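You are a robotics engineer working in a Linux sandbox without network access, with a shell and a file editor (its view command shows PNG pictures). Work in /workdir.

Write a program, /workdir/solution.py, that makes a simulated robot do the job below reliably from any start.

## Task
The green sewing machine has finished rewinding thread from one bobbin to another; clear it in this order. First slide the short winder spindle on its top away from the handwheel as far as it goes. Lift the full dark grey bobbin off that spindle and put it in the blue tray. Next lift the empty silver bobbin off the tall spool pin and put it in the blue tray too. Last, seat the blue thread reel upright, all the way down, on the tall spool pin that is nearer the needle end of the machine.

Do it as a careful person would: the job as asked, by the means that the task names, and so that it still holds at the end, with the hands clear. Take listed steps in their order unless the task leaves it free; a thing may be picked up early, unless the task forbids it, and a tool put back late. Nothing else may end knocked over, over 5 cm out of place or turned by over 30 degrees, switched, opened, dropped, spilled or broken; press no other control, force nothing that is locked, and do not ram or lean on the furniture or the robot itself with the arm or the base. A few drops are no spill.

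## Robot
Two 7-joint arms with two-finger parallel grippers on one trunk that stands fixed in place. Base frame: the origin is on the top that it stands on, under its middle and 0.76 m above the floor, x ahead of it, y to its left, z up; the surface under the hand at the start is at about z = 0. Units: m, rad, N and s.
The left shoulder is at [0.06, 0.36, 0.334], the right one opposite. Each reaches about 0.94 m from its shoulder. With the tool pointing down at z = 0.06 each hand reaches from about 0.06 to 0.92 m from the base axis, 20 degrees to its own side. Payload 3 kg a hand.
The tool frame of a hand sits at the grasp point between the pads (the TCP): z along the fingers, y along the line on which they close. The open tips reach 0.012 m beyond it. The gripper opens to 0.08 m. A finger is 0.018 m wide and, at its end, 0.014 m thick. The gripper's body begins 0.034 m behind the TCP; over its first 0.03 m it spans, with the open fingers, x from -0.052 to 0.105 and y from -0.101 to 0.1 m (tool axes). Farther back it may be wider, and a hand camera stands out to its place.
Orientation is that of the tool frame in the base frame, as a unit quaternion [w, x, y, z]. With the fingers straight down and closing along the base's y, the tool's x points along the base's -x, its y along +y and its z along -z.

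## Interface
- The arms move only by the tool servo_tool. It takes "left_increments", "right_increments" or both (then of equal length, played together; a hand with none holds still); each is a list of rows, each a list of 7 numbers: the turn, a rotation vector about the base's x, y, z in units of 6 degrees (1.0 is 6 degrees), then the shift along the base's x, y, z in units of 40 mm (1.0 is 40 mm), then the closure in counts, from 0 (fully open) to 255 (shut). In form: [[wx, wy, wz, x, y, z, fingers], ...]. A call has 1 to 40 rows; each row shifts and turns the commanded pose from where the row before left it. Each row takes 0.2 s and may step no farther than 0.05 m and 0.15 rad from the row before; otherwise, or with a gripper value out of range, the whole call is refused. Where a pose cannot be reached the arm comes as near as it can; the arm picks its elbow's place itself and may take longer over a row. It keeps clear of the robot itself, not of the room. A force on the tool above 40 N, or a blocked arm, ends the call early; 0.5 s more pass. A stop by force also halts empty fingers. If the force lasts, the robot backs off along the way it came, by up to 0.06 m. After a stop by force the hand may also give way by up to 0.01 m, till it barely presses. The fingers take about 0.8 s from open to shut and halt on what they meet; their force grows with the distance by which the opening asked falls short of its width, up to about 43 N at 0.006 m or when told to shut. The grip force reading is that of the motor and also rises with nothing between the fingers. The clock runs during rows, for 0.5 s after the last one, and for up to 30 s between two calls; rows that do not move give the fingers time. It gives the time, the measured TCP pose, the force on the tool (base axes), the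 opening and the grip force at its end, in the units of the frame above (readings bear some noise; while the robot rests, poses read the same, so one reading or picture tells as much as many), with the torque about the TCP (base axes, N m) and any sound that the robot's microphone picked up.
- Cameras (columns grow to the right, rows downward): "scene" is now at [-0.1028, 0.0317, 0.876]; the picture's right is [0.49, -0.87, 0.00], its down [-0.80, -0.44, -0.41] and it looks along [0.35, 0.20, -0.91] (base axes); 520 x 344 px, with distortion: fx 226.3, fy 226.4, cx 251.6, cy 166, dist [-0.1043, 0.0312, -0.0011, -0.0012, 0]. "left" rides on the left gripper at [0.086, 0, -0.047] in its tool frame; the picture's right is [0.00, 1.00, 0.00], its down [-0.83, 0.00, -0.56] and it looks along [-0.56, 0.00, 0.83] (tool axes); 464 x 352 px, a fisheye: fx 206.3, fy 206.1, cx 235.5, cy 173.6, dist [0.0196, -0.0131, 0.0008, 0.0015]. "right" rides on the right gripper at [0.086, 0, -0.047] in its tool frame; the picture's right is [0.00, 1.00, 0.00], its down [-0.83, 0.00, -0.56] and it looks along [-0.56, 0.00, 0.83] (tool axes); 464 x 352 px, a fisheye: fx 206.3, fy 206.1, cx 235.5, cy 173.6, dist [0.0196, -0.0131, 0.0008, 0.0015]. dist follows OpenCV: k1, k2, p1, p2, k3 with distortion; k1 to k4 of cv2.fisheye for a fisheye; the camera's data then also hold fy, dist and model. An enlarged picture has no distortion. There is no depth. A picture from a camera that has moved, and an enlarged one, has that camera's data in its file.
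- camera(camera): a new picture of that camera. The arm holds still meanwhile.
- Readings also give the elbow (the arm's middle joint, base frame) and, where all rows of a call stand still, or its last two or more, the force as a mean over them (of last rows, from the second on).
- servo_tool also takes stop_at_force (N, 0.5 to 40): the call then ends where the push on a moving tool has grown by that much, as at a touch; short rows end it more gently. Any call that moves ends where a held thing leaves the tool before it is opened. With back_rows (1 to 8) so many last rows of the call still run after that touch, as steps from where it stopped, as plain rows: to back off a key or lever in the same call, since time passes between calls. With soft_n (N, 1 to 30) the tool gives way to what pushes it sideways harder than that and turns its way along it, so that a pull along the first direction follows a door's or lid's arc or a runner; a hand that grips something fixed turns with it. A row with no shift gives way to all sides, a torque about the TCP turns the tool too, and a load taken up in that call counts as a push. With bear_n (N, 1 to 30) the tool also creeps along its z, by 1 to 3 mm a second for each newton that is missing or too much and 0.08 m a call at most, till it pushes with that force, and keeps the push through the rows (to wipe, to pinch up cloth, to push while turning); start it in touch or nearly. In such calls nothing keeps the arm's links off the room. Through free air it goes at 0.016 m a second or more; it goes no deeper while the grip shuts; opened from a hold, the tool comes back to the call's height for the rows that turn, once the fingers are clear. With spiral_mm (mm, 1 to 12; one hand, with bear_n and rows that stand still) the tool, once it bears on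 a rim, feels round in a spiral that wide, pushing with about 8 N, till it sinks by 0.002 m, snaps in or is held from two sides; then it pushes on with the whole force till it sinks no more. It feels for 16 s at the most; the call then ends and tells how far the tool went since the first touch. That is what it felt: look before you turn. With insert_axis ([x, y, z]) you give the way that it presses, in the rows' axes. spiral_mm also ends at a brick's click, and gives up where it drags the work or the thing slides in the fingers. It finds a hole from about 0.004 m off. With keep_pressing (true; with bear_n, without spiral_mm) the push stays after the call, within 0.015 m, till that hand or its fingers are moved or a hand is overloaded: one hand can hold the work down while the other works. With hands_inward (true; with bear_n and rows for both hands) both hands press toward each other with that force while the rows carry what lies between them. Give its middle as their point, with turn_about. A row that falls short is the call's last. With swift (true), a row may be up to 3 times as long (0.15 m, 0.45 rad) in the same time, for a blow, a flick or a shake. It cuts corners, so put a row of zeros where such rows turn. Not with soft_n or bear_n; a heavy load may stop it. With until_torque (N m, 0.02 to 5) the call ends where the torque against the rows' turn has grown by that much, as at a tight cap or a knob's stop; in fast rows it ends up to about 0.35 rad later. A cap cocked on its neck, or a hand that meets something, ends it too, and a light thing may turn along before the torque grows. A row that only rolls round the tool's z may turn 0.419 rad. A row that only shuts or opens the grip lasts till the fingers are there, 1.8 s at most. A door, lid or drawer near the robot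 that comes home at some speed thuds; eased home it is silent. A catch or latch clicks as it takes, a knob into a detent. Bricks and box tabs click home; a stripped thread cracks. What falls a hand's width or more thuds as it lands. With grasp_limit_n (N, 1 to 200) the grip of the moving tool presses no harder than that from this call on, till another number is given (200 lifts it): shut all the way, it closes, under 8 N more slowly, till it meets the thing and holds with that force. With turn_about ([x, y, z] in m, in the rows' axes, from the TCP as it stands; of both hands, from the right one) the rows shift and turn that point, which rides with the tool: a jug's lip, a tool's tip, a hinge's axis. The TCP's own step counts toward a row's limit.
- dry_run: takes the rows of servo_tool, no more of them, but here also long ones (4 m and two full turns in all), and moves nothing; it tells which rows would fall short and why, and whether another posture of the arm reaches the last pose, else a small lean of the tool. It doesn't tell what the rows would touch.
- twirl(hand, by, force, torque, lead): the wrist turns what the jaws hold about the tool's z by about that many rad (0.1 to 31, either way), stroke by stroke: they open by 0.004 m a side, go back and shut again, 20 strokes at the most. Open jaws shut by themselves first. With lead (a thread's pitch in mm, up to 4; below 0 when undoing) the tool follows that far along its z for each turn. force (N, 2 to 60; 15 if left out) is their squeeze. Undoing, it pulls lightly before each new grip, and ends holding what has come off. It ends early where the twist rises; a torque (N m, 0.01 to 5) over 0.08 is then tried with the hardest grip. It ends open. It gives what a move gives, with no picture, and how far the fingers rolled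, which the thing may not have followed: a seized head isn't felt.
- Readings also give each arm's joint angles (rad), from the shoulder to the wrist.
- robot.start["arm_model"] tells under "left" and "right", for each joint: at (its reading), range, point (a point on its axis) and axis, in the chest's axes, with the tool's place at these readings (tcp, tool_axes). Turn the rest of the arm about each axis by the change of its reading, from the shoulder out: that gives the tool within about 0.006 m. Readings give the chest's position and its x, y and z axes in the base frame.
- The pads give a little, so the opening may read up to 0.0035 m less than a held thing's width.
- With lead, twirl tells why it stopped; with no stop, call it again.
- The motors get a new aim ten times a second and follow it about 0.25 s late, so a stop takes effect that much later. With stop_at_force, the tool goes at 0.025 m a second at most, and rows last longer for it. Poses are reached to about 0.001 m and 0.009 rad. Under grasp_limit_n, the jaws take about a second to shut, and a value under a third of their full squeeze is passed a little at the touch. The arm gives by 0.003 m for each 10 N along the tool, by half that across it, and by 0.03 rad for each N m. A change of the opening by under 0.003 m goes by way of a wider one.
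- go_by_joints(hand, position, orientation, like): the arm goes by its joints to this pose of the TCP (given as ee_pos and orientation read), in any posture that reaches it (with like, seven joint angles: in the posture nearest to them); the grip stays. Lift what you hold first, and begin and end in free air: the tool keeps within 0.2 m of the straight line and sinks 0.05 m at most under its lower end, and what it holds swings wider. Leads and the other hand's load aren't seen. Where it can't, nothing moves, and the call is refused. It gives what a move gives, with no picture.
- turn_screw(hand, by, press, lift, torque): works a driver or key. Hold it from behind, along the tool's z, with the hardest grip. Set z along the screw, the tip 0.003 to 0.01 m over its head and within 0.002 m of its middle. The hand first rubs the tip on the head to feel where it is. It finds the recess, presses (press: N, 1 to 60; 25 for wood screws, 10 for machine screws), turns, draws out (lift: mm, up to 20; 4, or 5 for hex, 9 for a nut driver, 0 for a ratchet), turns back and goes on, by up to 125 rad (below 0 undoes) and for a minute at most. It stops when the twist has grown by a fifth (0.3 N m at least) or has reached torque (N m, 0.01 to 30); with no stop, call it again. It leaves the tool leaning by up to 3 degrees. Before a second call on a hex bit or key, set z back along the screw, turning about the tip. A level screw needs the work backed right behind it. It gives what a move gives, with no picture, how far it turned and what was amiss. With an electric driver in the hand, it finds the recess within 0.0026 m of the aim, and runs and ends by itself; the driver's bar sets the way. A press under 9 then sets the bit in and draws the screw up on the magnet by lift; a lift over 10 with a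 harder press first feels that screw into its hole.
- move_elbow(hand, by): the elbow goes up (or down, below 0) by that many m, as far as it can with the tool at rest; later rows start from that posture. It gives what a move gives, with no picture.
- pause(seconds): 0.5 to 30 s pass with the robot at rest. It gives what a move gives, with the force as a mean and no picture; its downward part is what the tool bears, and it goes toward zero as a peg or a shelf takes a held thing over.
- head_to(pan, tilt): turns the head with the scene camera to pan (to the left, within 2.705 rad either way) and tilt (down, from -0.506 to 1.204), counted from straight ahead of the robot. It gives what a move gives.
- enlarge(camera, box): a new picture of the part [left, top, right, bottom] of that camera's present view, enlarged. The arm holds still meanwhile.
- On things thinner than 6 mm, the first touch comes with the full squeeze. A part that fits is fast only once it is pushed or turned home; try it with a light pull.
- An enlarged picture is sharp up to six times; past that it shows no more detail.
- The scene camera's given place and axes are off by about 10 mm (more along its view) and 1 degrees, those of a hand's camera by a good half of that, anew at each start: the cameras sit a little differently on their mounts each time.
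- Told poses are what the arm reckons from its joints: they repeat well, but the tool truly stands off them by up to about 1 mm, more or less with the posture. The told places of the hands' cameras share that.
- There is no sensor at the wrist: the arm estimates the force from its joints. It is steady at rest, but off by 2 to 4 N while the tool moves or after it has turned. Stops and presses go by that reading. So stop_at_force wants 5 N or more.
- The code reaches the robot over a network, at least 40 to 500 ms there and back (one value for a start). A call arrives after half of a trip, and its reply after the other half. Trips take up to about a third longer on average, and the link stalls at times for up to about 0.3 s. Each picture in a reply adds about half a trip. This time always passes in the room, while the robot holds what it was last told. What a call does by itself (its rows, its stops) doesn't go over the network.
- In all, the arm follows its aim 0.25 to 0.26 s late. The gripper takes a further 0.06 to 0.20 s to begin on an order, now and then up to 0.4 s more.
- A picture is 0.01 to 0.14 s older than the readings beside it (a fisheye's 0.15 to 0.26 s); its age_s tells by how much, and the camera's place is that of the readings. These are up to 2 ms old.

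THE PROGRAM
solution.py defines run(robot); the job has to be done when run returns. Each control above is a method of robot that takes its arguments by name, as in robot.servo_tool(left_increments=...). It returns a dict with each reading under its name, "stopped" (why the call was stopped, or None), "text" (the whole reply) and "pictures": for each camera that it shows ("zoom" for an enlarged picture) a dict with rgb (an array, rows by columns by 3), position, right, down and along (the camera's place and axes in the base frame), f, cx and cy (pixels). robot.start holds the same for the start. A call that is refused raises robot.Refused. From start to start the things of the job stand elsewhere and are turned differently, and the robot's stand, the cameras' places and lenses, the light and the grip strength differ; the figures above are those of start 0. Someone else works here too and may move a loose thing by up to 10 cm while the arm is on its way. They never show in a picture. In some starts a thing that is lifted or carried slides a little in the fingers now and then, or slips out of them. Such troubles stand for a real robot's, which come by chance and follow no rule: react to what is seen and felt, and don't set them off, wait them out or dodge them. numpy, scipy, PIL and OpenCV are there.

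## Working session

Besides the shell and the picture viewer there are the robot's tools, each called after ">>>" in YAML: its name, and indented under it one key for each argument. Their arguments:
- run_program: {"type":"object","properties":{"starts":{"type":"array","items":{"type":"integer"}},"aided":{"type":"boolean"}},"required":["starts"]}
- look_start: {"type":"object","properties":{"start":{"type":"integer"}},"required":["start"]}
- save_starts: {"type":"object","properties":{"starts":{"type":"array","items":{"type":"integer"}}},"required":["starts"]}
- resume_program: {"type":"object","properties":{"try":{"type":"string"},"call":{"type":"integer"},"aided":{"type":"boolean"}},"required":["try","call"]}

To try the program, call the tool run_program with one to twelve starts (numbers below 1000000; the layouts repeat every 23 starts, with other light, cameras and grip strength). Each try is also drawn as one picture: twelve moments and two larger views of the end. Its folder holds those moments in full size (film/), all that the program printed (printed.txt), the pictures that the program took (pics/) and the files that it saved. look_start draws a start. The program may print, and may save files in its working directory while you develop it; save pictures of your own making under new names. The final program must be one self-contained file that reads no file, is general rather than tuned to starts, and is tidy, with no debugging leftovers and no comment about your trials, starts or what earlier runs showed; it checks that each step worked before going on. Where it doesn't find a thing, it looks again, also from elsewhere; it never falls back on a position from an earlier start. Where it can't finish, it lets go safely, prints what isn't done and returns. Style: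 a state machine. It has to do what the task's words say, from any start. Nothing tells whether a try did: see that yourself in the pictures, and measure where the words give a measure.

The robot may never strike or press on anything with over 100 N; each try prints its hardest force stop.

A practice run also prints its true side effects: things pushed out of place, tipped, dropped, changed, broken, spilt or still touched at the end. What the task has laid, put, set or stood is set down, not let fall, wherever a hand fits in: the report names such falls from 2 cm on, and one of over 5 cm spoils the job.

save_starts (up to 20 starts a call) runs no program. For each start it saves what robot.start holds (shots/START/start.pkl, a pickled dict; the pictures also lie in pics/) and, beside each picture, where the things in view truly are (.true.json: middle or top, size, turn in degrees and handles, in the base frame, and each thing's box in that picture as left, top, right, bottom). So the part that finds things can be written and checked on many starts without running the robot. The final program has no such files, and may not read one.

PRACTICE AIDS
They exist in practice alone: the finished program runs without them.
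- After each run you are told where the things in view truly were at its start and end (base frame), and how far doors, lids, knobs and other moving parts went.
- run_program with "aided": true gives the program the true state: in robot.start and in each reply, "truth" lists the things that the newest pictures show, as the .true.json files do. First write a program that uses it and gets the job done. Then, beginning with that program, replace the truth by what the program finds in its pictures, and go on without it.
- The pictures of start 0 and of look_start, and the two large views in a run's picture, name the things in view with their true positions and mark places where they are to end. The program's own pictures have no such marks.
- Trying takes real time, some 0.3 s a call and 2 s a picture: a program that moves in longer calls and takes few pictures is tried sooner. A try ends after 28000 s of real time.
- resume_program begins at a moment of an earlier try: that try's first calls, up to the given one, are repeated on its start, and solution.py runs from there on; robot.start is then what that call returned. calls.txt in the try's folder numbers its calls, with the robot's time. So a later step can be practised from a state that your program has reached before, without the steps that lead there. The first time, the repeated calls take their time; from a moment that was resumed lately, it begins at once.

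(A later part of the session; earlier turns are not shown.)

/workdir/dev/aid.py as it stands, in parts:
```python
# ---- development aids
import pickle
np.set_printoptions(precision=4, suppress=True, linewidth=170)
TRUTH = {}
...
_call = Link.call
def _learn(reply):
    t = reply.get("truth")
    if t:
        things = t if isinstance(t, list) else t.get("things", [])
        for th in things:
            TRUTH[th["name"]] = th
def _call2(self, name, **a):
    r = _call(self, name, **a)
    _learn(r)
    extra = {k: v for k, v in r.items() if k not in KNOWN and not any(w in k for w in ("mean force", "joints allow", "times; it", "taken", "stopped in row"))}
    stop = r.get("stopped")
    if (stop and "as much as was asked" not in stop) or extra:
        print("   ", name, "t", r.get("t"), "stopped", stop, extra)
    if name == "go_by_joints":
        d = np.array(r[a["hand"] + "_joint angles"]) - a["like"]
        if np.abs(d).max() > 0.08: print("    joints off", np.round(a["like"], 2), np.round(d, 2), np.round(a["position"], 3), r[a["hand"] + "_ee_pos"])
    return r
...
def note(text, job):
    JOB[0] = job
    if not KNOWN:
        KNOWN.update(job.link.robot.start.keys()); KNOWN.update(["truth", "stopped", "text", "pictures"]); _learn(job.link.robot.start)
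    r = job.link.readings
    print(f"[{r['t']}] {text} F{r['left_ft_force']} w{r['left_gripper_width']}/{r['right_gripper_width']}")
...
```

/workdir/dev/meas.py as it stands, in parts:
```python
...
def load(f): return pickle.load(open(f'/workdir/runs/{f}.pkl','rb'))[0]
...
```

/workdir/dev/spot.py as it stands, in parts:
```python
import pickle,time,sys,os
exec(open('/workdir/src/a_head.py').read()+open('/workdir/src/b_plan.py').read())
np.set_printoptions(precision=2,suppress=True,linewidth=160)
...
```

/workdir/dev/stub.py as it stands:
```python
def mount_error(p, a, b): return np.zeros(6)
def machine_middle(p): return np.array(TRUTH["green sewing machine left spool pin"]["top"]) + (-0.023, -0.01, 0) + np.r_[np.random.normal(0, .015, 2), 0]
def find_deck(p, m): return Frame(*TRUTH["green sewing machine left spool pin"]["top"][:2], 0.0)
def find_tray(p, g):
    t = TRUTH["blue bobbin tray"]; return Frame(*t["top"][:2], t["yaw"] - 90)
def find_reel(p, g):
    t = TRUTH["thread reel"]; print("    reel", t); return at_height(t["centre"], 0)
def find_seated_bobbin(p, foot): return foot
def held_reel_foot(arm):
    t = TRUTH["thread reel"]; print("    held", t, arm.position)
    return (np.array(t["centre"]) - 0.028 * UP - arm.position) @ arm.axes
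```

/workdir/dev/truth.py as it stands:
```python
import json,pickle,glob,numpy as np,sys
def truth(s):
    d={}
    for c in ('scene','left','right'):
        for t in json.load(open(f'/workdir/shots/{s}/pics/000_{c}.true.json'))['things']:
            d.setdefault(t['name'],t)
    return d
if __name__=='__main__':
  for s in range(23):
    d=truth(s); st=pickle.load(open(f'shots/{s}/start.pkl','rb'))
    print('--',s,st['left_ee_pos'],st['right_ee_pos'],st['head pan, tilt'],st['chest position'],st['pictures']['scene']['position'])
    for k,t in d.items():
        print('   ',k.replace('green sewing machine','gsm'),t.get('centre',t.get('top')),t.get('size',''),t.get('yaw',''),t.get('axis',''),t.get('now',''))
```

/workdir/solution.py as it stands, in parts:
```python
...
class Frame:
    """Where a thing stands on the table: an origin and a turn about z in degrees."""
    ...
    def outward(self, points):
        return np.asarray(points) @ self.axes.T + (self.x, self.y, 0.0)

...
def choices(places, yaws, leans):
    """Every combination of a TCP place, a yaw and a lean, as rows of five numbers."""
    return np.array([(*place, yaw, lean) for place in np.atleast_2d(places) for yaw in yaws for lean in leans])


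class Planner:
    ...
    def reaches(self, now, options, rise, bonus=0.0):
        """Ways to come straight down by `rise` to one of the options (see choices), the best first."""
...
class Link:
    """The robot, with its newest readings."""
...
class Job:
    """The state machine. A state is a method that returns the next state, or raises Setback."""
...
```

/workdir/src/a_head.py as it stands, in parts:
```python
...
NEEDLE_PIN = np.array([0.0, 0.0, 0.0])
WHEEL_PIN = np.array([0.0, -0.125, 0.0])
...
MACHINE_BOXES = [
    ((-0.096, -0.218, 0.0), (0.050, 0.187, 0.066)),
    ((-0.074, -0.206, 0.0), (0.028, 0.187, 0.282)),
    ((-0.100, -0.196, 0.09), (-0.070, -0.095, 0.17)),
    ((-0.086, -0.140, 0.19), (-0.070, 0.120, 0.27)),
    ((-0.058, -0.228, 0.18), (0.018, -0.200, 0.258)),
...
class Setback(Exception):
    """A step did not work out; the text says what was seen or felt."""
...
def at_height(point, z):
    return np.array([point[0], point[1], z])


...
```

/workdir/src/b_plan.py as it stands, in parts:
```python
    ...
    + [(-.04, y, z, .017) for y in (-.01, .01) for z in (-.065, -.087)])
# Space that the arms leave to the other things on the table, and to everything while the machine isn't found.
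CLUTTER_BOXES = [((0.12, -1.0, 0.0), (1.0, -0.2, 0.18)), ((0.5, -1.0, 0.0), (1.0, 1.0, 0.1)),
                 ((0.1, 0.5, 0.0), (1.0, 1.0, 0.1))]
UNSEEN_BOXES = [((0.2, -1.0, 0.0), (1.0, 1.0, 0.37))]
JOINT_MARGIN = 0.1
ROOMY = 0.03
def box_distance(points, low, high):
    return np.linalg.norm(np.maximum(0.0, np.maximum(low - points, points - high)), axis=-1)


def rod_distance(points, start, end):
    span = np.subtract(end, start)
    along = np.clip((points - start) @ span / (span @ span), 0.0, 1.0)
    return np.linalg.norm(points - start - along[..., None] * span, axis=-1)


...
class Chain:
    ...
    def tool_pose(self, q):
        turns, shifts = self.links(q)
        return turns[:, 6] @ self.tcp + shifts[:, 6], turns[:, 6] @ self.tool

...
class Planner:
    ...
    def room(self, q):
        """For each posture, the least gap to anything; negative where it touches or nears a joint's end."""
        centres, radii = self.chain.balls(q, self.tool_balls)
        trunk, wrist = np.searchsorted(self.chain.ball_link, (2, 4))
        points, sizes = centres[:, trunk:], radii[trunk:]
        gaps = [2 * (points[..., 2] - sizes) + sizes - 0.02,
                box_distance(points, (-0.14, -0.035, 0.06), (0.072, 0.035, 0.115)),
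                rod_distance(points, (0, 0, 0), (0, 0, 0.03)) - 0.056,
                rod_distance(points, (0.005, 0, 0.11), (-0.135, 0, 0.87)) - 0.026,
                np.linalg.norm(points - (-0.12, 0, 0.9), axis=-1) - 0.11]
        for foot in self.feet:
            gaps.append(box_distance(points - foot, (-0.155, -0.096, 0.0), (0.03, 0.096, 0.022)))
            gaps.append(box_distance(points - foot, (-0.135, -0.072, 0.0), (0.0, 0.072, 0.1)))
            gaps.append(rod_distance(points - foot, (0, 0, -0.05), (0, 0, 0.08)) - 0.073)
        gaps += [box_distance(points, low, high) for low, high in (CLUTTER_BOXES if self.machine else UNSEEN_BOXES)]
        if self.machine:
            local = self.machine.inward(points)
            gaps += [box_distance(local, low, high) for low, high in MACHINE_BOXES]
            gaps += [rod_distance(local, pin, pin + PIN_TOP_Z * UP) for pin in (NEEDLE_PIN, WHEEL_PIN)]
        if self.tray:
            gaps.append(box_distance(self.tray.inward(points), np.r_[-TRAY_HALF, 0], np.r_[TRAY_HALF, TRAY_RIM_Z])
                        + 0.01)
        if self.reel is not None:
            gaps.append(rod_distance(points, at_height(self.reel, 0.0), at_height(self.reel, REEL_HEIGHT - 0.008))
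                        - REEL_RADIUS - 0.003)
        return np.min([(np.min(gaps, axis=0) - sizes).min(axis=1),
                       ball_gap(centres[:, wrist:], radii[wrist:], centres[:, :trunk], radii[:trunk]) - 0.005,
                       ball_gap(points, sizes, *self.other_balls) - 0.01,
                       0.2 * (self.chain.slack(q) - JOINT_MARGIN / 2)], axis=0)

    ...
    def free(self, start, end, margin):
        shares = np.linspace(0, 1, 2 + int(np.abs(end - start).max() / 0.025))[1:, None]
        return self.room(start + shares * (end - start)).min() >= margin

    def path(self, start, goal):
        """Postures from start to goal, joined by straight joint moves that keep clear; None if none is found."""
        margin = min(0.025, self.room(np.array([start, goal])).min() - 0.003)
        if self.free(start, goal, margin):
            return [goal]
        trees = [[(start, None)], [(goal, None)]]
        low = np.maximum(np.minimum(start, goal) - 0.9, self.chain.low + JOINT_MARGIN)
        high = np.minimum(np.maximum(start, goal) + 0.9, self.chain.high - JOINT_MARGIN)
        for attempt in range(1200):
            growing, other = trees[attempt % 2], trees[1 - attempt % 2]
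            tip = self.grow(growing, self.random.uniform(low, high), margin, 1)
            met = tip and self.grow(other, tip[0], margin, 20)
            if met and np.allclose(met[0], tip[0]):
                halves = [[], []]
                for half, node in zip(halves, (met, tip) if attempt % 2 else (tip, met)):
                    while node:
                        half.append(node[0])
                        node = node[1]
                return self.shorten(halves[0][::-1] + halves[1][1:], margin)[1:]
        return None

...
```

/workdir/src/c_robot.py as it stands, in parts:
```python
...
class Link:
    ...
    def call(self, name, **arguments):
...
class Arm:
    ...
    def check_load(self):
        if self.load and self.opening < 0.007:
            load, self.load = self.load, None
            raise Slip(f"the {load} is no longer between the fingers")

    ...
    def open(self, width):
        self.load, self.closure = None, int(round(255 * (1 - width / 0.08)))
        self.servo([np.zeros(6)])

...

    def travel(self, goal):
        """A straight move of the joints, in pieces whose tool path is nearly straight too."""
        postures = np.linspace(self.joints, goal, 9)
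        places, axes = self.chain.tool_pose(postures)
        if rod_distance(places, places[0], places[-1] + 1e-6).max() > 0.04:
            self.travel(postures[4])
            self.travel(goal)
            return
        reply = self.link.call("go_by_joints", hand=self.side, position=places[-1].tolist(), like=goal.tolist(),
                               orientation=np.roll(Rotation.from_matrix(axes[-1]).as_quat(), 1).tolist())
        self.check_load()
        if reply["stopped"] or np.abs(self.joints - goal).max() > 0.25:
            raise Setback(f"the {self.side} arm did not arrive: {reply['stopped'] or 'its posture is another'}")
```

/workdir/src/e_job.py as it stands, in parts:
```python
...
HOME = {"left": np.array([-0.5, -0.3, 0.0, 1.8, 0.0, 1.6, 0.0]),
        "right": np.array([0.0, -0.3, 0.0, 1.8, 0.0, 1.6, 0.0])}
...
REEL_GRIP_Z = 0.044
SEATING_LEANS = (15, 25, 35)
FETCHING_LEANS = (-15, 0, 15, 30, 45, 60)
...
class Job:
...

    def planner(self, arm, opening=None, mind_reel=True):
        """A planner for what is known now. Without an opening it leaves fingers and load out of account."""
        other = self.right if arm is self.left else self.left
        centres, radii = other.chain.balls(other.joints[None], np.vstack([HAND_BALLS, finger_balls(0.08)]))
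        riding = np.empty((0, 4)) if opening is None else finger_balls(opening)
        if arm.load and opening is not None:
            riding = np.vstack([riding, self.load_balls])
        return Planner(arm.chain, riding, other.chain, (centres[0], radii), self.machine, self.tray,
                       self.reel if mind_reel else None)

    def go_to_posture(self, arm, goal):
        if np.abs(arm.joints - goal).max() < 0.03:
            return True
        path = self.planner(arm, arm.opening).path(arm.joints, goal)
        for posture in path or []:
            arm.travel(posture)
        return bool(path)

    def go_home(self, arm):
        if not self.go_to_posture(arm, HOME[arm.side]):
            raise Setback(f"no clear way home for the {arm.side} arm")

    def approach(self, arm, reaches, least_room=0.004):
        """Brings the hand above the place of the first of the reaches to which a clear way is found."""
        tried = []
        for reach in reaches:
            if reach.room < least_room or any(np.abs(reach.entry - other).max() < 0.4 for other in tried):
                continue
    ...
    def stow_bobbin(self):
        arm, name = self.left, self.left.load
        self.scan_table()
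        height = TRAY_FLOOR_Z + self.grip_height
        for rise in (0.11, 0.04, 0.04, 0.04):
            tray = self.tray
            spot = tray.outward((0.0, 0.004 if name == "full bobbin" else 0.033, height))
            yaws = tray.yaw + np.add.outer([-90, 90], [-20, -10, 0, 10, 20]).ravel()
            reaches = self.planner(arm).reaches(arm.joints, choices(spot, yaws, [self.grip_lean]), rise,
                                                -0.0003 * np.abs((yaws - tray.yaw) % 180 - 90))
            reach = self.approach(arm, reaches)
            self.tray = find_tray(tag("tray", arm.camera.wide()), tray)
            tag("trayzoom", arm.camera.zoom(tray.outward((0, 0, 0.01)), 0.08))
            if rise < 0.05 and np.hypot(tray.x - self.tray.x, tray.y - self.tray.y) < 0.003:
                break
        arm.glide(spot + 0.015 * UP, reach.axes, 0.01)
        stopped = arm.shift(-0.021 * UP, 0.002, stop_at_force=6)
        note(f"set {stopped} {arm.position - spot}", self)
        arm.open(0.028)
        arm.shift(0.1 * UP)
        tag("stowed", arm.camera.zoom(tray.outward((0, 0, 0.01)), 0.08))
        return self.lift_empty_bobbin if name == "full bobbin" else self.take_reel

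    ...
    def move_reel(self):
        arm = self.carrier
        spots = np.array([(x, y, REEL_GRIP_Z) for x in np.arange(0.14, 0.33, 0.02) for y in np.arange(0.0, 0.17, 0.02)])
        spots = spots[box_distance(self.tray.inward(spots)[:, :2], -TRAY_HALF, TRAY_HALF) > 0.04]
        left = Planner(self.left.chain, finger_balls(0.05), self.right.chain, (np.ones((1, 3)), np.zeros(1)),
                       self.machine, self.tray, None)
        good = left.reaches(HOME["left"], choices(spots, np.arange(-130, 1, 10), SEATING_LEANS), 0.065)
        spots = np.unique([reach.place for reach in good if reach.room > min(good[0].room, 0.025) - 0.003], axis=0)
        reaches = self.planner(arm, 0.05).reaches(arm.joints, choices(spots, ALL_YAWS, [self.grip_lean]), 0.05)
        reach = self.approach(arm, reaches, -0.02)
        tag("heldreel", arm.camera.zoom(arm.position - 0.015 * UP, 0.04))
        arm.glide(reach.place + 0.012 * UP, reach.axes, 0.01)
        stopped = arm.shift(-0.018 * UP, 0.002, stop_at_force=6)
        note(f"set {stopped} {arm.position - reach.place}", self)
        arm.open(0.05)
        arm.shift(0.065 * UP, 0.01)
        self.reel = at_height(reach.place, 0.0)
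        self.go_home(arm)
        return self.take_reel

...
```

```bash
cd /workdir && python3 - <<'E'
s=open('src/c_robot.py').read()
a=s.index("    def travel(self, goal):")
s=s[:a]+'''    def travel(self, goal):
        """A straight move of the joints toward the goal, as far as the tool's path is nearly straight too.
        Tells whether it went all the way."""
        postures = np.linspace(self.joints, goal, 17)
        places, axes = self.chain.tool_pose(postures)
        ends = [end for end in range(1, 17) if rod_distance(places[:end], places[0], places[end] + 1e-6).max() < 0.04]
        # With the upper arm upright the first and third joints share an axis, and a pose doesn't fix their angles.
        end = max(ends, key=lambda end: (end == 16 or abs(postures[end, 1]) > 0.12, end))
        reply = self.link.call("go_by_joints", hand=self.side, position=places[end].tolist(),
                               orientation=np.roll(Rotation.from_matrix(axes[end]).as_quat(), 1).tolist(),
                               like=postures[end].tolist())
        self.check_load()
        if reply["stopped"]:
            raise Setback(f"the {self.side} arm was stopped: {reply['stopped']}")
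        return end == 16
'''
open('src/c_robot.py','w').write(s)
s=open('src/e_job.py').read()
a=s.index("    def go_to_posture("); b=s.index("    def go_home(")
s=s[:a]+'''    def go_to_posture(self, arm, goal):
        """Tells whether a clear way was found."""
        if np.abs(arm.joints - goal).max() < 0.05:
            return True
        planner, path = self.planner(arm, arm.opening), None
        for _ in range(25):
            if not path or not planner.free(arm.joints, path[0], planner.margin(arm.joints, goal) - 0.005):
                path = planner.path(arm.joints, goal)
            if not path:
                break
            if arm.travel(path[0]):
                path.pop(0)
                if not path:
                    return True
        return False

'''+s[b:]
open('src/e_job.py','w').write(s)
s=open('src/b_plan.py').read()
s=s.replace('''    def path(self, start, goal):''','''    def margin(self, start, goal):
        return min(0.025, self.room(np.array([start, goal])).min() - 0.003)

    def path(self, start, goal):''')
s=s.replace('''        margin = min(0.025, self.room(np.array([start, goal])).min() - 0.003)
        if self.free''','''        margin = self.margin(start, goal)
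        if self.free''')
s=s.replace("((0.5, -1.0, 0.0), (1.0, 1.0, 0.1))","((0.52, -1.0, 0.0), (1.0, 1.0, 0.14))")
open('src/b_plan.py','w').write(s)
E
cat > dev/mk.sh <<'E'
#!/bin/bash
# usage: mk.sh [extra files]
cd /workdir; cat src/a_head.py src/b_plan.py src/c_robot.py $(ls src/d_*.py 2>/dev/null) src/e_job.py "$@" > solution.py; python3 -m py_compile solution.py
E
chmod +x dev/mk.sh; dev/mk.sh dev/aid.py dev/stub.py
```

```text
(no output)
```

>>> run_program:
  starts: [1,2]
  aided: true

```text
start 1: the program ran to its end; ended at 143 s after 96 calls; force stops 0; side effects: reel blue is still touched; picture: runs/011_start1/film.png
truly, at the start (base frame, m): bobbin middle [0.362, 0.179, 0.287], turned 0.0 degrees; blue bobbin tray top [0.23, 0.02, 0.003], turned 85.0 degrees; empty bobbin middle [0.39, 0.352, 0.285], turned 0.0 degrees; thread reel middle [0.312, 0.087, 0.028], turned 102.0 degrees; green sewing machine left spool pin top [0.39, 0.352, 0.279], turned -90.0 degrees; green sewing machine carry grip middle [0.368, 0.288, 0.28], turned to -0.0 degrees (shut 0.0, open 90.0); green sewing machine tension dial middle [0.315, 0.383, 0.228], turned to 60.0 degrees (shut 0.0, open 180.0); green sewing machine stitch length slider middle [0.314, 0.229, 0.223], slid to 0.022 (shut 0.0, open 0.033); green sewing machine handwheel middle [0.37, 0.137, 0.218], turned to -0.0 degrees (shut 0.0, open 360.0); green sewing machine middle [0.367, 0.336, 0.172], turned -90.0 degrees
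truly, at the end (base frame, m): bobbin middle [0.231, 0.024, 0.01], turned -5.0 degrees; blue bobbin tray top [0.23, 0.02, 0.003], turned 85.0 degrees; empty bobbin middle [0.233, 0.054, 0.01], turned -95.0 degrees; thread reel middle [0.311, 0.087, 0.094], turned 102.0 degrees; green sewing machine reverse lever middle [0.309, 0.168, 0.102], slid to -0.0 (shut 0.0, open 0.012); green sewing machine power switch middle [0.337, 0.136, 0.032], slid to 0.0 (shut 0.0, open 0.008); green sewing machine handwheel middle [0.37, 0.137, 0.218], turned to -0.0 degrees (shut 0.0, open 360.0); green sewing machine stitch dial middle [0.31, 0.224, 0.135], turned to 0.0 degrees (shut 0.0, open 250.0); bobbin tray middle [0.23, 0.02, 0.011], turned 85.0 degrees; bobbin middle [0.215, -0.005, 0.01], turned 0.0 degrees; green machine cord middle [0.467, 0.0, 0.015]; green sewing machine winder shaft middle [0.362, 0.19, 0.283], turned to -0.2 degrees (shut 0.0, open 360.0); green sewing machine middle [0.367, 0.336, 0.172], turned -90.0 degrees; green sewing machine plug middle [0.578, -0.03, 0.1], turned -90.0 degrees; green sewing machine run button middle [0.318, 0.383, 0.203], slid to -0.0 (shut 0.0, open 0.003); green sewing machine tension dial middle [0.315, 0.383, 0.228], turned to 60.0 degrees (shut 0.0, open 180.0)
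truly, parts that move: green sewing machine carry grip turns from 0 (shut) to 90 (open) degrees: -0 at the start, -0 to -0 on the way, -0 at the end; green sewing machine tension dial turns from 0 (shut) to 180 (open) degrees: 60 at the start, 60 to 60 on the way, 60 at the end; green sewing machine stitch length slider slides from 0 (shut) to 33 (open) mm: 22 at the start, 22 to 22 on the way, 22 at the end; green sewing machine handwheel turns from 0 (shut) to 360 (open) degrees: -0 at the start, -0 to -0 on the way, -0 at the end; green sewing machine run button slides from 0 (shut) to 3 (open) mm: -0 at the start, -0 to -0 on the way, -0 at the end; green sewing machine presser foot slides from 0 (shut) to 7 (open) mm: 7 at the start, 7 to 7 on the way, 7 at the end; green sewing machine stitch dial turns from 0 (shut) to 250 (open) degrees: 0 at the start, 0 to 0 on the way, 0 at the end; green sewing machine bobbin cover slides from 0 (shut) to 27 (open) mm: 0 at the start, 0 to 0 on the way, 0 at the end
rce on the tool changed by as much as was asked; the commanded pose now lies on the row's line, as far along as the tool got {'heard': 'click'}
[40.8] slid [-0.0005  0.0115 -0.0002] stopped True F[-2.5, -1.2, 0.9] w0.0194/0.08
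[41.9] relaxed [-0.0005  0.0115 -0.0003] F[-2.5, -0.9, 0.8] w0.0194/0.08
[41.9] lift_full_bobbin F[-2.5, -0.9, 0.8] w0.0194/0.08
[45.8] stow_bobbin F[0.1, -0.5, -2.4] w0.0194/0.08
    reel {'name': 'thread reel', 'centre': [0.312, 0.087, 0.028], 'size': [0.029, 0.029, 0.056], 'yaw': 102.0, 'tilt': 0, 'foot_top_z': [0.0, 0.056]}
[52.0] reach left yaw -95.0 lean 40.0 room 0.018 [ 0.63  0.27  0.6   2.34 -0.42  1.28 -0.13] F[0.2, 0.7, -1.1] w0.0194/0.08
[55.9] reach left yaw -95.0 lean 40.0 room 0.018 [ 0.64  0.48  0.56  2.31 -0.56  1.18 -0.  ] F[0.4, -1.0, -1.1] w0.0194/0.08
[61.0] set True [-0.      0.0001  0.0008] F[1.4, 0.2, 1.1] w0.0194/0.08
[64.1] lift_empty_bobbin F[0.5, -1.3, 0.1] w0.0275/0.08
[73.5] reach left yaw 0.0 lean 40.0 room 0.015 [ 0.04 -0.23 -0.02  2.19  0.01  1.88  0.02] F[-0.1, 0.3, 0.9] w0.0395/0.08
[84.7] stow_bobbin F[-0.1, -1.3, 1.5] w0.0192/0.08
    reel {'name': 'thread reel', 'centre': [0.312, 0.087, 0.028], 'size': [0.029, 0.029, 0.056], 'yaw': 102.0, 'tilt': 0, 'foot_top_z': [0.0, 0.056]}
[91.3] reach left yaw -95.0 lean 40.0 room 0.015 [ 0.58  0.2   0.61  2.43 -0.42  1.23 -0.16] F[0.0, -0.4, -1.7] w0.0192/0.08
[95.0] reach left yaw -95.0 lean 40.0 room 0.015 [ 0.65  0.41  0.51  2.4  -0.55  1.12 -0.03] F[1.7, -0.3, -1.0] w0.0192/0.08
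[100.1] set True [0.0004 0.0002 0.0016] F[-3.4, -1.4, 1.3] w0.0192/0.08
[103.2] take_reel F[-2.7, 0.1, 1.3] w0.0282/0.08
    reel {'name': 'thread reel', 'centre': [0.312, 0.087, 0.028], 'size': [0.029, 0.029, 0.056], 'yaw': 102.0, 'tilt': 0, 'foot_top_z': [0.0, 0.056]}
    joints off [ 0.04  0.12  0.66  1.81 -0.33  1.62 -0.03] [ 0.08 -0.01 -0.09  0.    0.01 -0.   -0.01] [0.495 0.082 0.375] [0.4942, 0.0831, 0.3743]
[128.9] reach left yaw -90.0 lean 60.0 room 0.025 [ 0.54  0.52  0.53  2.16 -0.61  1.61 -0.08] F[-2.2, 0.7, 0.2] w0.0282/0.08
    reel {'name': 'thread reel', 'centre': [0.312, 0.087, 0.028], 'size': [0.029, 0.029, 0.056], 'yaw': 102.0, 'tilt': 0, 'foot_top_z': [0.0, 0.056]}
    reel {'name': 'thread reel', 'centre': [0.312, 0.087, 0.028], 'size': [0.029, 0.029, 0.056], 'yaw': 102.0, 'tilt': 0, 'foot_top_z': [0.0, 0.056]}
[139.8] gripped F[0.4, -2.0, 0.4] w0.0277/0.08
[142.1] move_reel F[0.5, 0.7, 0.1] w0.0276/0.08
move_reel: no clear way to the place for the left arm

start 2: the program ran to its end; ended at 39 s after 35 calls; force stops 0; side effects: bobbin grey is still touched; picture: runs/011_start2/film.png
truly, at the start (base frame, m): bobbin middle [0.362, 0.129, 0.287], turned 0.0 degrees; blue bobbin tray top [0.23, -0.03, 0.003], turned 85.0 degrees; empty bobbin middle [0.39, 0.302, 0.285], turned 0.0 degrees; thread reel middle [0.243, 0.238, 0.028], turned -73.0 degrees; green sewing machine left spool pin top [0.39, 0.302, 0.279], turned -90.0 degrees; green sewing machine carry grip middle [0.368, 0.238, 0.28], turned to -0.0 degrees (shut 0.0, open 90.0); green sewing machine tension dial middle [0.315, 0.333, 0.228], turned to 60.0 degrees (shut 0.0, open 180.0); green sewing machine handwheel middle [0.37, 0.087, 0.218], turned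 to -0.0 degrees (shut 0.0, open 360.0); green sewing machine stitch length slider middle [0.314, 0.179, 0.223], slid to 0.022 (shut 0.0, open 0.033); green sewing machine presser foot lever middle [0.433, 0.392, 0.151], turned to 70.0 degrees (shut 0.0, open 70.0); green sewing machine middle [0.367, 0.286, 0.172], turned -90.0 degrees; green sewing machine presser foot middle [0.36, 0.394, 0.111], slid to 0.007 (shut 0.0, open 0.007)
truly, at the end (base frame, m): green sewing machine bobbin winder middle [0.362, 0.14, 0.278], slid to -0.0 (shut 0.0, open 0.011); bobbin middle [0.362, 0.141, 0.357], turned 0.0 degrees; blue bobbin tray top [0.23, -0.03, 0.003], turned 85.0 degrees; empty bobbin middle [0.39, 0.302, 0.285], turned 0.0 degrees; thread reel middle [0.243, 0.238, 0.028], turned -73.0 degrees; green sewing machine left spool pin top [0.39, 0.302, 0.279], turned -90.0 degrees; green sewing machine winder shaft middle [0.362, 0.14, 0.283], turned to -15.4 degrees (shut 0.0, open 360.0); green sewing machine carry grip middle [0.368, 0.238, 0.28], turned to -0.0 degrees (shut 0.0, open 90.0); green sewing machine stitch length slider middle [0.314, 0.179, 0.223], slid to 0.022 (shut 0.0, open 0.033); green sewing machine handwheel middle [0.37, 0.087, 0.218], turned to 0.0 degrees (shut 0.0, open 360.0); green sewing machine stitch dial middle [0.31, 0.174, 0.135], turned to 0.0 degrees (shut 0.0, open 250.0); green sewing machine tension dial middle [0.315, 0.333, 0.228], turned to 60.0 degrees (shut 0.0, open 180.0); green sewing machine middle [0.367, 0.286, 0.172], turned -90.0 degrees; green sewing machine run button middle [0.318, 0.333, 0.203], slid to -0.0 (shut 0.0, open 0.003); green sewing machine reverse lever middle [0.309, 0.118, 0.102], slid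 to -0.0 (shut 0.0, open 0.012); green sewing machine presser foot lever middle [0.433, 0.392, 0.151], turned to 69.9 degrees (shut 0.0, open 70.0)
truly, parts that move: green sewing machine carry grip turns from 0 (shut) to 90 (open) degrees: -0 at the start, -0 to -0 on the way, -0 at the end; green sewing machine tension dial turns from 0 (shut) to 180 (open) degrees: 60 at the start, 60 to 60 on the way, 60 at the end; green sewing machine handwheel turns from 0 (shut) to 360 (open) degrees: -0 at the start, -0 to -0 on the way, 0 at the end; green sewing machine stitch length slider slides from 0 (shut) to 33 (open) mm: 22 at the start, 22 to 22 on the way, 22 at the end; green sewing machine presser foot lever turns from 0 (shut) to 70 (open) degrees: 70 at the start, 69.9 to 70 on the way, 69.9 at the end; green sewing machine presser foot slides from 0 (shut) to 7 (open) mm: 7 at the start, 7 to 7 on the way, 7 at the end; green sewing machine bobbin winder slides from 0 (shut) to 11 (open) mm: 11 at the start, -0 to 11 on the way, -0 at the end; green sewing machine run button slides from 0 (shut) to 3 (open) mm: -0 at the start, -0 to -0 on the way, -0 at the end
[0.0] survey F[0.0, 0.0, 0.0] w0.08/0.08
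    reel {'name': 'thread reel', 'centre': [0.243, 0.238, 0.028], 'size': [0.029, 0.029, 0.056], 'yaw': -73.0, 'tilt': 0, 'foot_top_z': [0.0, 0.056]}
[9.8] reach left yaw 0.0 lean 34.0 room 0.077 [-0.2  -0.24  0.31  1.96  0.13  2.    0.1 ] F[-1.5, 2.3, 2.1] w0.08/0.08
[16.7] slide_winder F[-0.9, 1.1, 1.5] w0.0796/0.08
[24.1] reach left yaw -90.0 lean 40.0 room 0.038 [ 0.23 -0.26  0.61  2.23 -0.33  1.65 -0.73] F[0.3, 0.5, 0.5] w0.0395/0.08
    servo_tool t 32.9 stopped stopped in row 11 (left hand): the force on the tool changed by as much as was asked; the commanded pose now lies on the row's line, as far along as the tool got {'heard': 'click'}
[32.9] slid [-0.0001  0.0114 -0.0001] stopped True F[-1.2, -1.0, 0.8] w0.0196/0.08
[33.9] relaxed [-0.0002  0.0115 -0.0001] F[-1.2, -0.7, 0.6] w0.0196/0.08
[33.9] lift_full_bobbin F[-1.2, -0.7, 0.6] w0.0196/0.08
[37.4] stow_bobbin F[0.2, -0.4, 0.0] w0.0196/0.08
    reel {'name': 'thread reel', 'centre': [0.243, 0.238, 0.028], 'size': [0.029, 0.029, 0.056], 'yaw': -73.0, 'tilt': 0, 'foot_top_z': [0.0, 0.056]}
stow_bobbin: go_by_joints was refused: it found no way there; nothing moved
```

```bash
cd /workdir && python3 - <<'E'
s=open('dev/aid.py').read()
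s=s.replace('''import pickle
''','''import pickle, builtins
_logf = open("log.txt", "w")
def print(*a, **k):
    builtins.print(*a, **k, file=_logf, flush=True)
''')
s=s.replace('''    r = _call(self, name, **a)
''','''    try:
        r = _call(self, name, **a)
    except Setback as e:
        print("    REFUSED", e, a if name != "servo_tool" else "", self.readings["left_joint angles"], self.readings["right_joint angles"])
        raise
''')
open('dev/aid.py','w').write(s)
E
tail -4 runs/011_start2/calls.txt; dev/mk.sh dev/aid.py dev/stub.py; cat >> solution.py <<'E'
def run(robot):
    j=Job(robot); l=j.link; note("x", j); arm=j.left; arm.closure=255
    j.machine=Frame(.39,.302,0); j.tray=Frame(.23,-.03,-5); j.reel=np.array([.243,.238,0])
    spot=j.tray.outward((0,.004,.02))
    R=j.planner(arm).reaches(arm.joints, choices(spot,[-95],[40]),.11)
    P=j.planner(arm,.02); path=P.path(arm.joints,R[0].entry); print(arm.joints,path,R[0].room)
    q0=arm.joints
    for k in (1,.9,.8,.7,.6,.5,.4,.3,.2,.1):
        q=q0+k*(path[0]-q0); p,a=arm.chain.tool_pose(q[None])
        try:
            l.call("go_by_joints", hand='left', position=p[0].tolist(), like=q.tolist(), orientation=np.roll(Rotation.from_matrix(a[0]).as_quat(), 1).tolist()); print(k,'ok',l.readings['t'],P.room(q[None])); break
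        except Setback as e: print(k,p,P.room(q[None]))
    q0=arm.joints
    for k in (.25,.5,.75,1):
        q=q0+k*(path[0]-q0); p,a=arm.chain.tool_pose(q[None])
        try:
            l.call("go_by_joints", hand='left', position=p[0].tolist(), like=q.tolist(), orientation=np.roll(Rotation.from_matrix(a[0]).as_quat(), 1).tolist()); print(k,'ok',l.readings['t'],P.room(q[None]))
        except Setback as e: print(k,p,P.room(q[None]))
E
```

```text
31 36.0 s servo_tool
32 37.4 s servo_tool
33 37.5 s enlarge
34 37.8 s enlarge
```

>>> resume_program:
  try: "runs/011_start2"
  call: 33
  aided: true

```text
start 2: the program crashed; ended at 38 s after 0 calls; force stops 0; side effects: bobbin grey is still touched; picture: runs/012_start2/film.png
truly, at the start (base frame, m): bobbin middle [0.362, 0.129, 0.287], turned 0.0 degrees; blue bobbin tray top [0.23, -0.03, 0.003], turned 85.0 degrees; empty bobbin middle [0.39, 0.302, 0.285], turned 0.0 degrees; thread reel middle [0.243, 0.238, 0.028], turned -73.0 degrees; green sewing machine left spool pin top [0.39, 0.302, 0.279], turned -90.0 degrees; green sewing machine carry grip middle [0.368, 0.238, 0.28], turned to -0.0 degrees (shut 0.0, open 90.0); green sewing machine tension dial middle [0.315, 0.333, 0.228], turned to 60.0 degrees (shut 0.0, open 180.0); green sewing machine handwheel middle [0.37, 0.087, 0.218], turned to -0.0 degrees (shut 0.0, open 360.0); green sewing machine stitch length slider middle [0.314, 0.179, 0.223], slid to 0.022 (shut 0.0, open 0.033); green sewing machine presser foot lever middle [0.433, 0.392, 0.151], turned to 70.0 degrees (shut 0.0, open 70.0); green sewing machine middle [0.367, 0.286, 0.172], turned -90.0 degrees; green sewing machine presser foot middle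 [0.36, 0.394, 0.111], slid to 0.007 (shut 0.0, open 0.007)
truly, at the end (base frame, m): green sewing machine bobbin winder middle [0.362, 0.14, 0.278], slid to -0.0 (shut 0.0, open 0.011); bobbin middle [0.362, 0.141, 0.357], turned 0.0 degrees; blue bobbin tray top [0.23, -0.03, 0.003], turned 85.0 degrees; empty bobbin middle [0.39, 0.302, 0.285], turned 0.0 degrees; thread reel middle [0.243, 0.238, 0.028], turned -73.0 degrees; green sewing machine left spool pin top [0.39, 0.302, 0.279], turned -90.0 degrees; green sewing machine winder shaft middle [0.362, 0.14, 0.283], turned to -15.4 degrees (shut 0.0, open 360.0); green sewing machine carry grip middle [0.368, 0.238, 0.28], turned to -0.0 degrees (shut 0.0, open 90.0); green sewing machine stitch length slider middle [0.314, 0.179, 0.223], slid to 0.022 (shut 0.0, open 0.033); green sewing machine handwheel middle [0.37, 0.087, 0.218], turned to 0.0 degrees (shut 0.0, open 360.0); green sewing machine stitch dial middle [0.31, 0.174, 0.135], turned to 0.0 degrees (shut 0.0, open 250.0); green sewing machine tension dial middle [0.315, 0.333, 0.228], turned to 60.0 degrees (shut 0.0, open 180.0); green sewing machine middle [0.367, 0.286, 0.172], turned -90.0 degrees; green sewing machine reverse lever middle [0.309, 0.118, 0.102], slid to -0.0 (shut 0.0, open 0.012); green sewing machine presser foot lever middle [0.433, 0.392, 0.151], turned to 69.9 degrees (shut 0.0, open 70.0); green sewing machine power switch middle [0.337, 0.086, 0.032], slid to 0.0 (shut 0.0, open 0.008)
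truly, parts that move: green sewing machine carry grip turns from 0 (shut) to 90 (open) degrees: -0 at the start, -0 to -0 on the way, -0 at the end; green sewing machine tension dial turns from 0 (shut) to 180 (open) degrees: 60 at the start, 60 to 60 on the way, 60 at the end; green sewing machine handwheel turns from 0 (shut) to 360 (open) degrees: -0 at the start, -0 to -0 on the way, 0 at the end; green sewing machine stitch length slider slides from 0 (shut) to 33 (open) mm: 22 at the start, 22 to 22 on the way, 22 at the end; green sewing machine presser foot lever turns from 0 (shut) to 70 (open) degrees: 70 at the start, 69.9 to 70 on the way, 69.9 at the end; green sewing machine presser foot slides from 0 (shut) to 7 (open) mm: 7 at the start, 7 to 7 on the way, 7 at the end; green sewing machine stitch dial turns from 0 (shut) to 250 (open) degrees: 0 at the start, 0 to 0 on the way, 0 at the end; green sewing machine bobbin cover slides from 0 (shut) to 27 (open) mm: 0 at the start, 0 to 0 on the way, 0 at the end
Traceback (most recent call last):
  File "solution.py", line 872, in run
    j=Job(robot); l=j.link; note("x", j); arm=j.left; arm.closure=255
  File "solution.py", line 544, in __init__
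    self.left, self.right = Arm(self.link, "left"), Arm(self.link, "right")
                            ~~~^^^^^^^^^^^^^^^^^^^
  File "solution.py", line 449, in __init__
    self.camera = HandCamera(self)
                  ~~~~~~~~~~^^^^^^
  File "solution.py", line 434, in __init__
    super().__init__(arm.link, arm.side)
    ~~~~~~~~~~~~~~~~^^^^^^^^^^^^^^^^^^^^
  File "solution.py", line 404, in __init__
    self.lens = link.readings["pictures"][name]
                ~~~~~~~~~~~~~~~~~~~~~~~~~^^^^^^
KeyError: 'left'
```

```bash
cd /workdir && cat >> dev/aid.py <<'E'
_init = Link.__init__
def _init2(self, robot):
    pics = dict(robot.start.get("pictures", {}))
    last = {}
    for c in ("scene", "left", "right"):
        if c not in pics:
            r = robot.camera(camera=c); pics[c] = r["pictures"][c]; _learn(r)
    if "left_ee_pos" not in robot.start:
        last = robot.pause(seconds=0.5)
    _init(self, robot); self.readings.update(last); self.readings["pictures"] = pics
Link.__init__ = _init2
E
tail -18 solution.py > dev/t1.py; head -2 dev/t1.py; dev/mk.sh dev/aid.py dev/stub.py dev/t1.py
```

```text
def run(robot):
    j=Job(robot); l=j.link; note("x", j); arm=j.left; arm.closure=255
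```

>>> resume_program:
  try: "runs/011_start2"
  call: 32

```text
start 2: the program crashed; ended at 38 s after 3 calls; force stops 0; side effects: bobbin grey is still touched; picture: runs/013_start2/film.png
truly, at the start (base frame, m): bobbin middle [0.362, 0.129, 0.287], turned 0.0 degrees; blue bobbin tray top [0.23, -0.03, 0.003], turned 85.0 degrees; empty bobbin middle [0.39, 0.302, 0.285], turned 0.0 degrees; thread reel middle [0.243, 0.238, 0.028], turned -73.0 degrees; green sewing machine left spool pin top [0.39, 0.302, 0.279], turned -90.0 degrees; green sewing machine carry grip middle [0.368, 0.238, 0.28], turned to -0.0 degrees (shut 0.0, open 90.0); green sewing machine tension dial middle [0.315, 0.333, 0.228], turned to 60.0 degrees (shut 0.0, open 180.0); green sewing machine handwheel middle [0.37, 0.087, 0.218], turned to -0.0 degrees (shut 0.0, open 360.0); green sewing machine stitch length slider middle [0.314, 0.179, 0.223], slid to 0.022 (shut 0.0, open 0.033); green sewing machine presser foot lever middle [0.433, 0.392, 0.151], turned to 70.0 degrees (shut 0.0, open 70.0); green sewing machine middle [0.367, 0.286, 0.172], turned -90.0 degrees; green sewing machine presser foot middle [0.36, 0.394, 0.111], slid to 0.007 (shut 0.0, open 0.007)
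truly, at the end (base frame, m): green sewing machine bobbin winder middle [0.362, 0.14, 0.278], slid to -0.0 (shut 0.0, open 0.011); bobbin middle [0.362, 0.141, 0.357], turned 0.0 degrees; blue bobbin tray top [0.23, -0.03, 0.003], turned 85.0 degrees; empty bobbin middle [0.39, 0.302, 0.285], turned 0.0 degrees; thread reel middle [0.243, 0.238, 0.028], turned -73.0 degrees; green sewing machine left spool pin top [0.39, 0.302, 0.279], turned -90.0 degrees; green sewing machine winder shaft middle [0.362, 0.14, 0.283], turned to -15.4 degrees (shut 0.0, open 360.0); green sewing machine carry grip middle [0.368, 0.238, 0.28], turned to -0.0 degrees (shut 0.0, open 90.0); green sewing machine stitch length slider middle [0.314, 0.179, 0.223], slid to 0.022 (shut 0.0, open 0.033); green sewing machine handwheel middle [0.37, 0.087, 0.218], turned to 0.0 degrees (shut 0.0, open 360.0); green sewing machine stitch dial middle [0.31, 0.174, 0.135], turned to 0.0 degrees (shut 0.0, open 250.0); green sewing machine tension dial middle [0.315, 0.333, 0.228], turned to 60.0 degrees (shut 0.0, open 180.0); green sewing machine middle [0.367, 0.286, 0.172], turned -90.0 degrees; green sewing machine reverse lever middle [0.309, 0.118, 0.102], slid to -0.0 (shut 0.0, open 0.012); green sewing machine presser foot lever middle [0.433, 0.392, 0.151], turned to 69.9 degrees (shut 0.0, open 70.0); green sewing machine power switch middle [0.337, 0.086, 0.032], slid to 0.0 (shut 0.0, open 0.008)
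truly, parts that move: green sewing machine carry grip turns from 0 (shut) to 90 (open) degrees: -0 at the start, -0 to -0 on the way, -0 at the end; green sewing machine tension dial turns from 0 (shut) to 180 (open) degrees: 60 at the start, 60 to 60 on the way, 60 at the end; green sewing machine handwheel turns from 0 (shut) to 360 (open) degrees: -0 at the start, -0 to -0 on the way, 0 at the end; green sewing machine stitch length slider slides from 0 (shut) to 33 (open) mm: 22 at the start, 22 to 22 on the way, 22 at the end; green sewing machine presser foot lever turns from 0 (shut) to 70 (open) degrees: 70 at the start, 69.9 to 70 on the way, 69.9 at the end; green sewing machine presser foot slides from 0 (shut) to 7 (open) mm: 7 at the start, 7 to 7 on the way, 7 at the end; green sewing machine stitch dial turns from 0 (shut) to 250 (open) degrees: 0 at the start, 0 to 0 on the way, 0 at the end; green sewing machine bobbin cover slides from 0 (shut) to 27 (open) mm: 0 at the start, 0 to 0 on the way, 0 at the end
Traceback (most recent call last):
  File "solution.py", line 887, in run
    P=j.planner(arm,.02); path=P.path(arm.joints,R[0].entry); print(arm.joints,path,R[0].room)
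                                                 ~^^^
IndexError: list index out of range
```

```bash
cd /workdir && grep -v REFUSED runs/013*/log.txt
```

```text
[37.4] x F[0.2, -0.4, 0.0] w0.0196/0.08
```

```bash
cd /workdir && python3 - <<'E'
s=open('src/b_plan.py').read()
a=s.index("# Space that the arms leave"); b=s.index("JOINT_MARGIN = 0.1")
s=s[:a]+'''# Space left to the other things on the table (machine frame), and to all things until the machine is found.
CLUTTER_BOXES = [((-0.27, -1.0, 0.0), (0.5, -0.6, 0.2)), ((0.14, -1.0, 0.0), (0.5, 1.0, 0.14)),
                 ((-0.3, 0.2, 0.0), (0.5, 1.0, 0.1))]
UNSEEN_BOX = ((0.2, -1.0, 0.0), (1.0, 1.0, 0.37))
'''+s[b:]
s=s.replace('''        gaps += [box_distance(points, low, high) for low, high in (CLUTTER_BOXES if self.machine else UNSEEN_BOXES)]
''','')
s=s.replace("for low, high in MACHINE_BOXES]","for low, high in MACHINE_BOXES + CLUTTER_BOXES]")
s=s.replace('''for pin in (NEEDLE_PIN, WHEEL_PIN)]
''','''for pin in (NEEDLE_PIN, WHEEL_PIN)]
        else:
            gaps.append(box_distance(points, *UNSEEN_BOX))
''')
open('src/b_plan.py','w').write(s)
E
dev/mk.sh dev/aid.py dev/stub.py; cat > dev/off.py <<'E'
# offline: build a Job with a fake robot, to test planning
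import pickle,time,sys,os,glob
os.environ['OPENBLAS_NUM_THREADS']='1'
sys.path.insert(0,'/workdir/dev')
exec(''.join(open(f).read() for f in sorted(glob.glob('/workdir/src/[a-e]_*.py'))))
np.set_printoptions(precision=3,suppress=True,linewidth=170)
from truth import truth
class Fake:
    class Refused(Exception): pass
    def __init__(s,n): s.start=pickle.load(open(f'/workdir/shots/{n}/start.pkl','rb'))
def setq(job,arm,q):
    p,a=arm.chain.tool_pose(np.array([q])); r=job.link.readings
    r[arm.side+'_joint angles']=list(q); r[arm.side+'_ee_pos']=p[0]; r[arm.side+'_orientation']=np.roll(Rotation.from_matrix(a[0]).as_quat(),1)
def mkjob(n):
    j=Job(Fake(n)); d=truth(n); pin=d['empty bobbin']['centre']; t=d['blue bobbin tray']['top']
    j.machine=Frame(pin[0],pin[1],0); j.tray=Frame(t[0],t[1],-5); j.reel=at_height(d['thread reel']['centre'],0)
    for a in (j.left,j.right): setq(j,a,HOME[a.side])
    return j
E
cat > dev/t2.py <<'E'
from off import *
for n in range(int(sys.argv[1]),23,2):
    j=mkjob(n); out=f'{n} {j.reel[:2]} '
    for y in (0.004,0.033):
        spot=j.tray.outward((0,y,.02)); yaws=j.tray.yaw+np.add.outer([-90,90],[-20,-10,0,10,20]).ravel()
        R=j.planner(j.left).reaches(j.left.joints,choices(spot,yaws,[40]),.11,-0.0003 * np.abs((yaws - j.tray.yaw) % 180 - 90))
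        out+=f'| yaw {R[0].yaw} room {R[0].room:.3f} {R[0].entry} ' if R else '| none'
    print(out,flush=True)
E
cd dev; export OPENBLAS_NUM_THREADS=1; (python3 t2.py 0 > o0 &  python3 t2.py 1 > o1; wait); cat o0 o1
```

```text
0 [-0.037  0.205] | yaw -95.0 room 0.018 [ 0.485  0.31   0.742  2.335 -0.467  1.301 -0.087] | yaw -95.0 room 0.015 [ 0.408  0.239  0.783  2.428 -0.46   1.255 -0.118] 
2 [0.243 0.238] | yaw -95.0 room 0.018 [ 0.455  0.491  0.837  2.154 -0.552  1.422  0.005] | yaw -95.0 room 0.015 [ 0.535  0.361  0.711  2.262 -0.476  1.335 -0.074] 
4 [0.356 0.073] | yaw -95.0 room 0.018 [ 0.725  0.259  0.502  2.343 -0.397  1.268 -0.147] | yaw -95.0 room 0.015 [ 0.152  0.337  1.037  2.419 -0.557  1.309 -0.034] 
6 [0.191 0.078] | yaw -95.0 room 0.018 [ 0.613  0.423  0.668  2.163 -0.475  1.378 -0.059] | yaw -95.0 room 0.015 [ 0.509  0.369  0.737  2.261 -0.487  1.34  -0.066] 
8 [0.086 0.093] | yaw -95.0 room 0.018 [ 1.07   0.34   0.197  2.177 -0.317  1.313 -0.19 ] | yaw -95.0 room 0.015 [ 0.562  0.353  0.683  2.263 -0.466  1.33  -0.083] 
10 [0.251 0.105] | yaw -95.0 room 0.018 [ 0.597  0.43   0.686  2.162 -0.483  1.382 -0.052] | yaw -95.0 room 0.015 [ 0.665  0.327  0.578  2.266 -0.431  1.313 -0.113] 
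12 [0.112 0.205] | yaw -95.0 room 0.018 [ 0.704  0.261  0.523  2.342 -0.402  1.271 -0.143] | yaw -95.0 room 0.015 [ 0.419  0.235  0.772  2.429 -0.456  1.254 -0.121] 
14 [0.207 0.231] | yaw -95.0 room 0.018 [ 0.556  0.444  0.729  2.16  -0.5    1.392 -0.037] | yaw -95.0 room 0.015 [ 0.522  0.365  0.724  2.261 -0.481  1.338 -0.07 ] 
16 [0.038 0.176] | yaw -95.0 room 0.018 [ 0.594  0.145  0.583  2.505 -0.396  1.199 -0.182] | yaw -95.0 room 0.015 [ 0.316  0.091  0.824  2.59  -0.414  1.166 -0.199] 
18 [0.066 0.202] | yaw -95.0 room 0.018 [ 0.37   0.177  0.804  2.501 -0.438  1.217 -0.146] | yaw -95.0 room 0.015 [ 0.269  0.097  0.87   2.589 -0.421  1.169 -0.194] 
20 [0.151 0.25 ] | yaw -95.0 room 0.018 [ 0.483  0.31   0.743  2.336 -0.468  1.3   -0.086] | yaw -95.0 room 0.015 [ 0.426  0.235  0.764  2.429 -0.455  1.252 -0.122] 
22 [0.137 0.172] | yaw -95.0 room 0.018 [ 0.559  0.29   0.668  2.338 -0.443  1.289 -0.108] | yaw -95.0 room 0.015 [ 0.379  0.246  0.811  2.428 -0.468  1.259 -0.111] 
1 [0.312 0.087] | yaw -95.0 room 0.018 [ 0.416  0.331  0.812  2.334 -0.492  1.314 -0.066] | yaw -95.0 room 0.015 [ 0.436  0.232  0.755  2.43  -0.452  1.251 -0.125] 
3 [0.017 0.162] | yaw -75.0 room 0.015 [ 0.377  0.156  0.818  2.522 -0.174  1.221  0.042] | yaw -85.0 room 0.013 [ 0.254  0.064  0.961  2.622 -0.23   1.179 -0.085] 
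5 [0.252 0.097] | yaw -95.0 room 0.018 [ 0.533  0.453  0.754  2.159 -0.511  1.398 -0.028] | yaw -95.0 room 0.015 [ 0.538  0.359  0.708  2.262 -0.475  1.334 -0.076] 
7 [0.203 0.194] | yaw -95.0 room 0.018 [ 0.398  0.172  0.777  2.501 -0.432  1.214 -0.151] | yaw -95.0 room 0.015 [ 0.302  0.094  0.838  2.59  -0.417  1.167 -0.197] 
9 [0.044 0.129] | yaw -95.0 room 0.018 [ 0.2    0.024  0.926  2.659 -0.386  1.129 -0.239] | yaw -95.0 room 0.015 [ 0.802 -0.048  0.287  2.741 -0.388  1.092 -0.278] 
11 [0.039 0.188] | yaw -75.0 room 0.015 [ 0.402  0.152  0.794  2.522 -0.169  1.22   0.038] | yaw -85.0 room 0.013 [ 0.26   0.064  0.955  2.622 -0.23   1.179 -0.086] 
13 [0.108 0.072] | yaw -95.0 room 0.018 [ 0.459  0.317  0.769  2.335 -0.476  1.305 -0.079] | yaw -95.0 room 0.015 [ 0.657  0.196  0.537  2.435 -0.401  1.228 -0.168] 
15 [0.16  0.197] | yaw -95.0 room 0.018 [ 0.363  0.351  0.865  2.331 -0.514  1.326 -0.047] | yaw -95.0 room 0.015 [ 0.424  0.234  0.767  2.43  -0.455  1.252 -0.122] 
17 [0.061 0.221] | yaw -75.0 room 0.015 [ 0.446  0.146  0.751  2.522 -0.162  1.219  0.03 ] | yaw -85.0 room 0.013 [ 0.264  0.064  0.95   2.622 -0.23   1.179 -0.086] 
19 [0.28  0.107] | yaw -85.0 room 0.010 [ 0.406  0.149  0.835  2.532 -0.26   1.217 -0.028] | yaw -95.0 room -0.000 [ 0.265  0.041  0.997  2.645 -0.304  1.157 -0.162] 
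21 [0.064 0.063] | yaw -75.0 room 0.015 [ 0.412  0.15   0.784  2.522 -0.168  1.22   0.036] | yaw -75.0 room 0.014 [ 0.252  0.075  0.914  2.609 -0.149  1.188 -0.017] 
```

```bash
cd /workdir && python3 - <<'E'
s=open('src/e_job.py').read()
s=s.replace('''    def planner(self, arm, opening=None, mind_reel=True):
        """A planner for what is known now. Without an opening it leaves fingers and load out of account."""''','''    def planner(self, arm, opening=None, mind_load=False, mind_reel=True):
        """A planner for what is known now. Without an opening it leaves the fingers out of account."""''')
s=s.replace("if arm.load and opening is not None:","if arm.load and mind_load:")
s=s.replace("planner, path = self.planner(arm, arm.opening), None","planner, path = self.planner(arm, arm.opening, mind_load=True), None")
s=s.replace("SEATING_LEANS = (15, 25, 35)","SEATING_LEANS = (15, 25, 35, 45)")
s=s.replace("reach = self.approach(arm, reaches, -0.02)","reach = self.approach(arm, reaches)")
open('src/e_job.py','w').write(s)
E
dev/mk.sh dev/aid.py dev/stub.py
```

```text
(no output)
```

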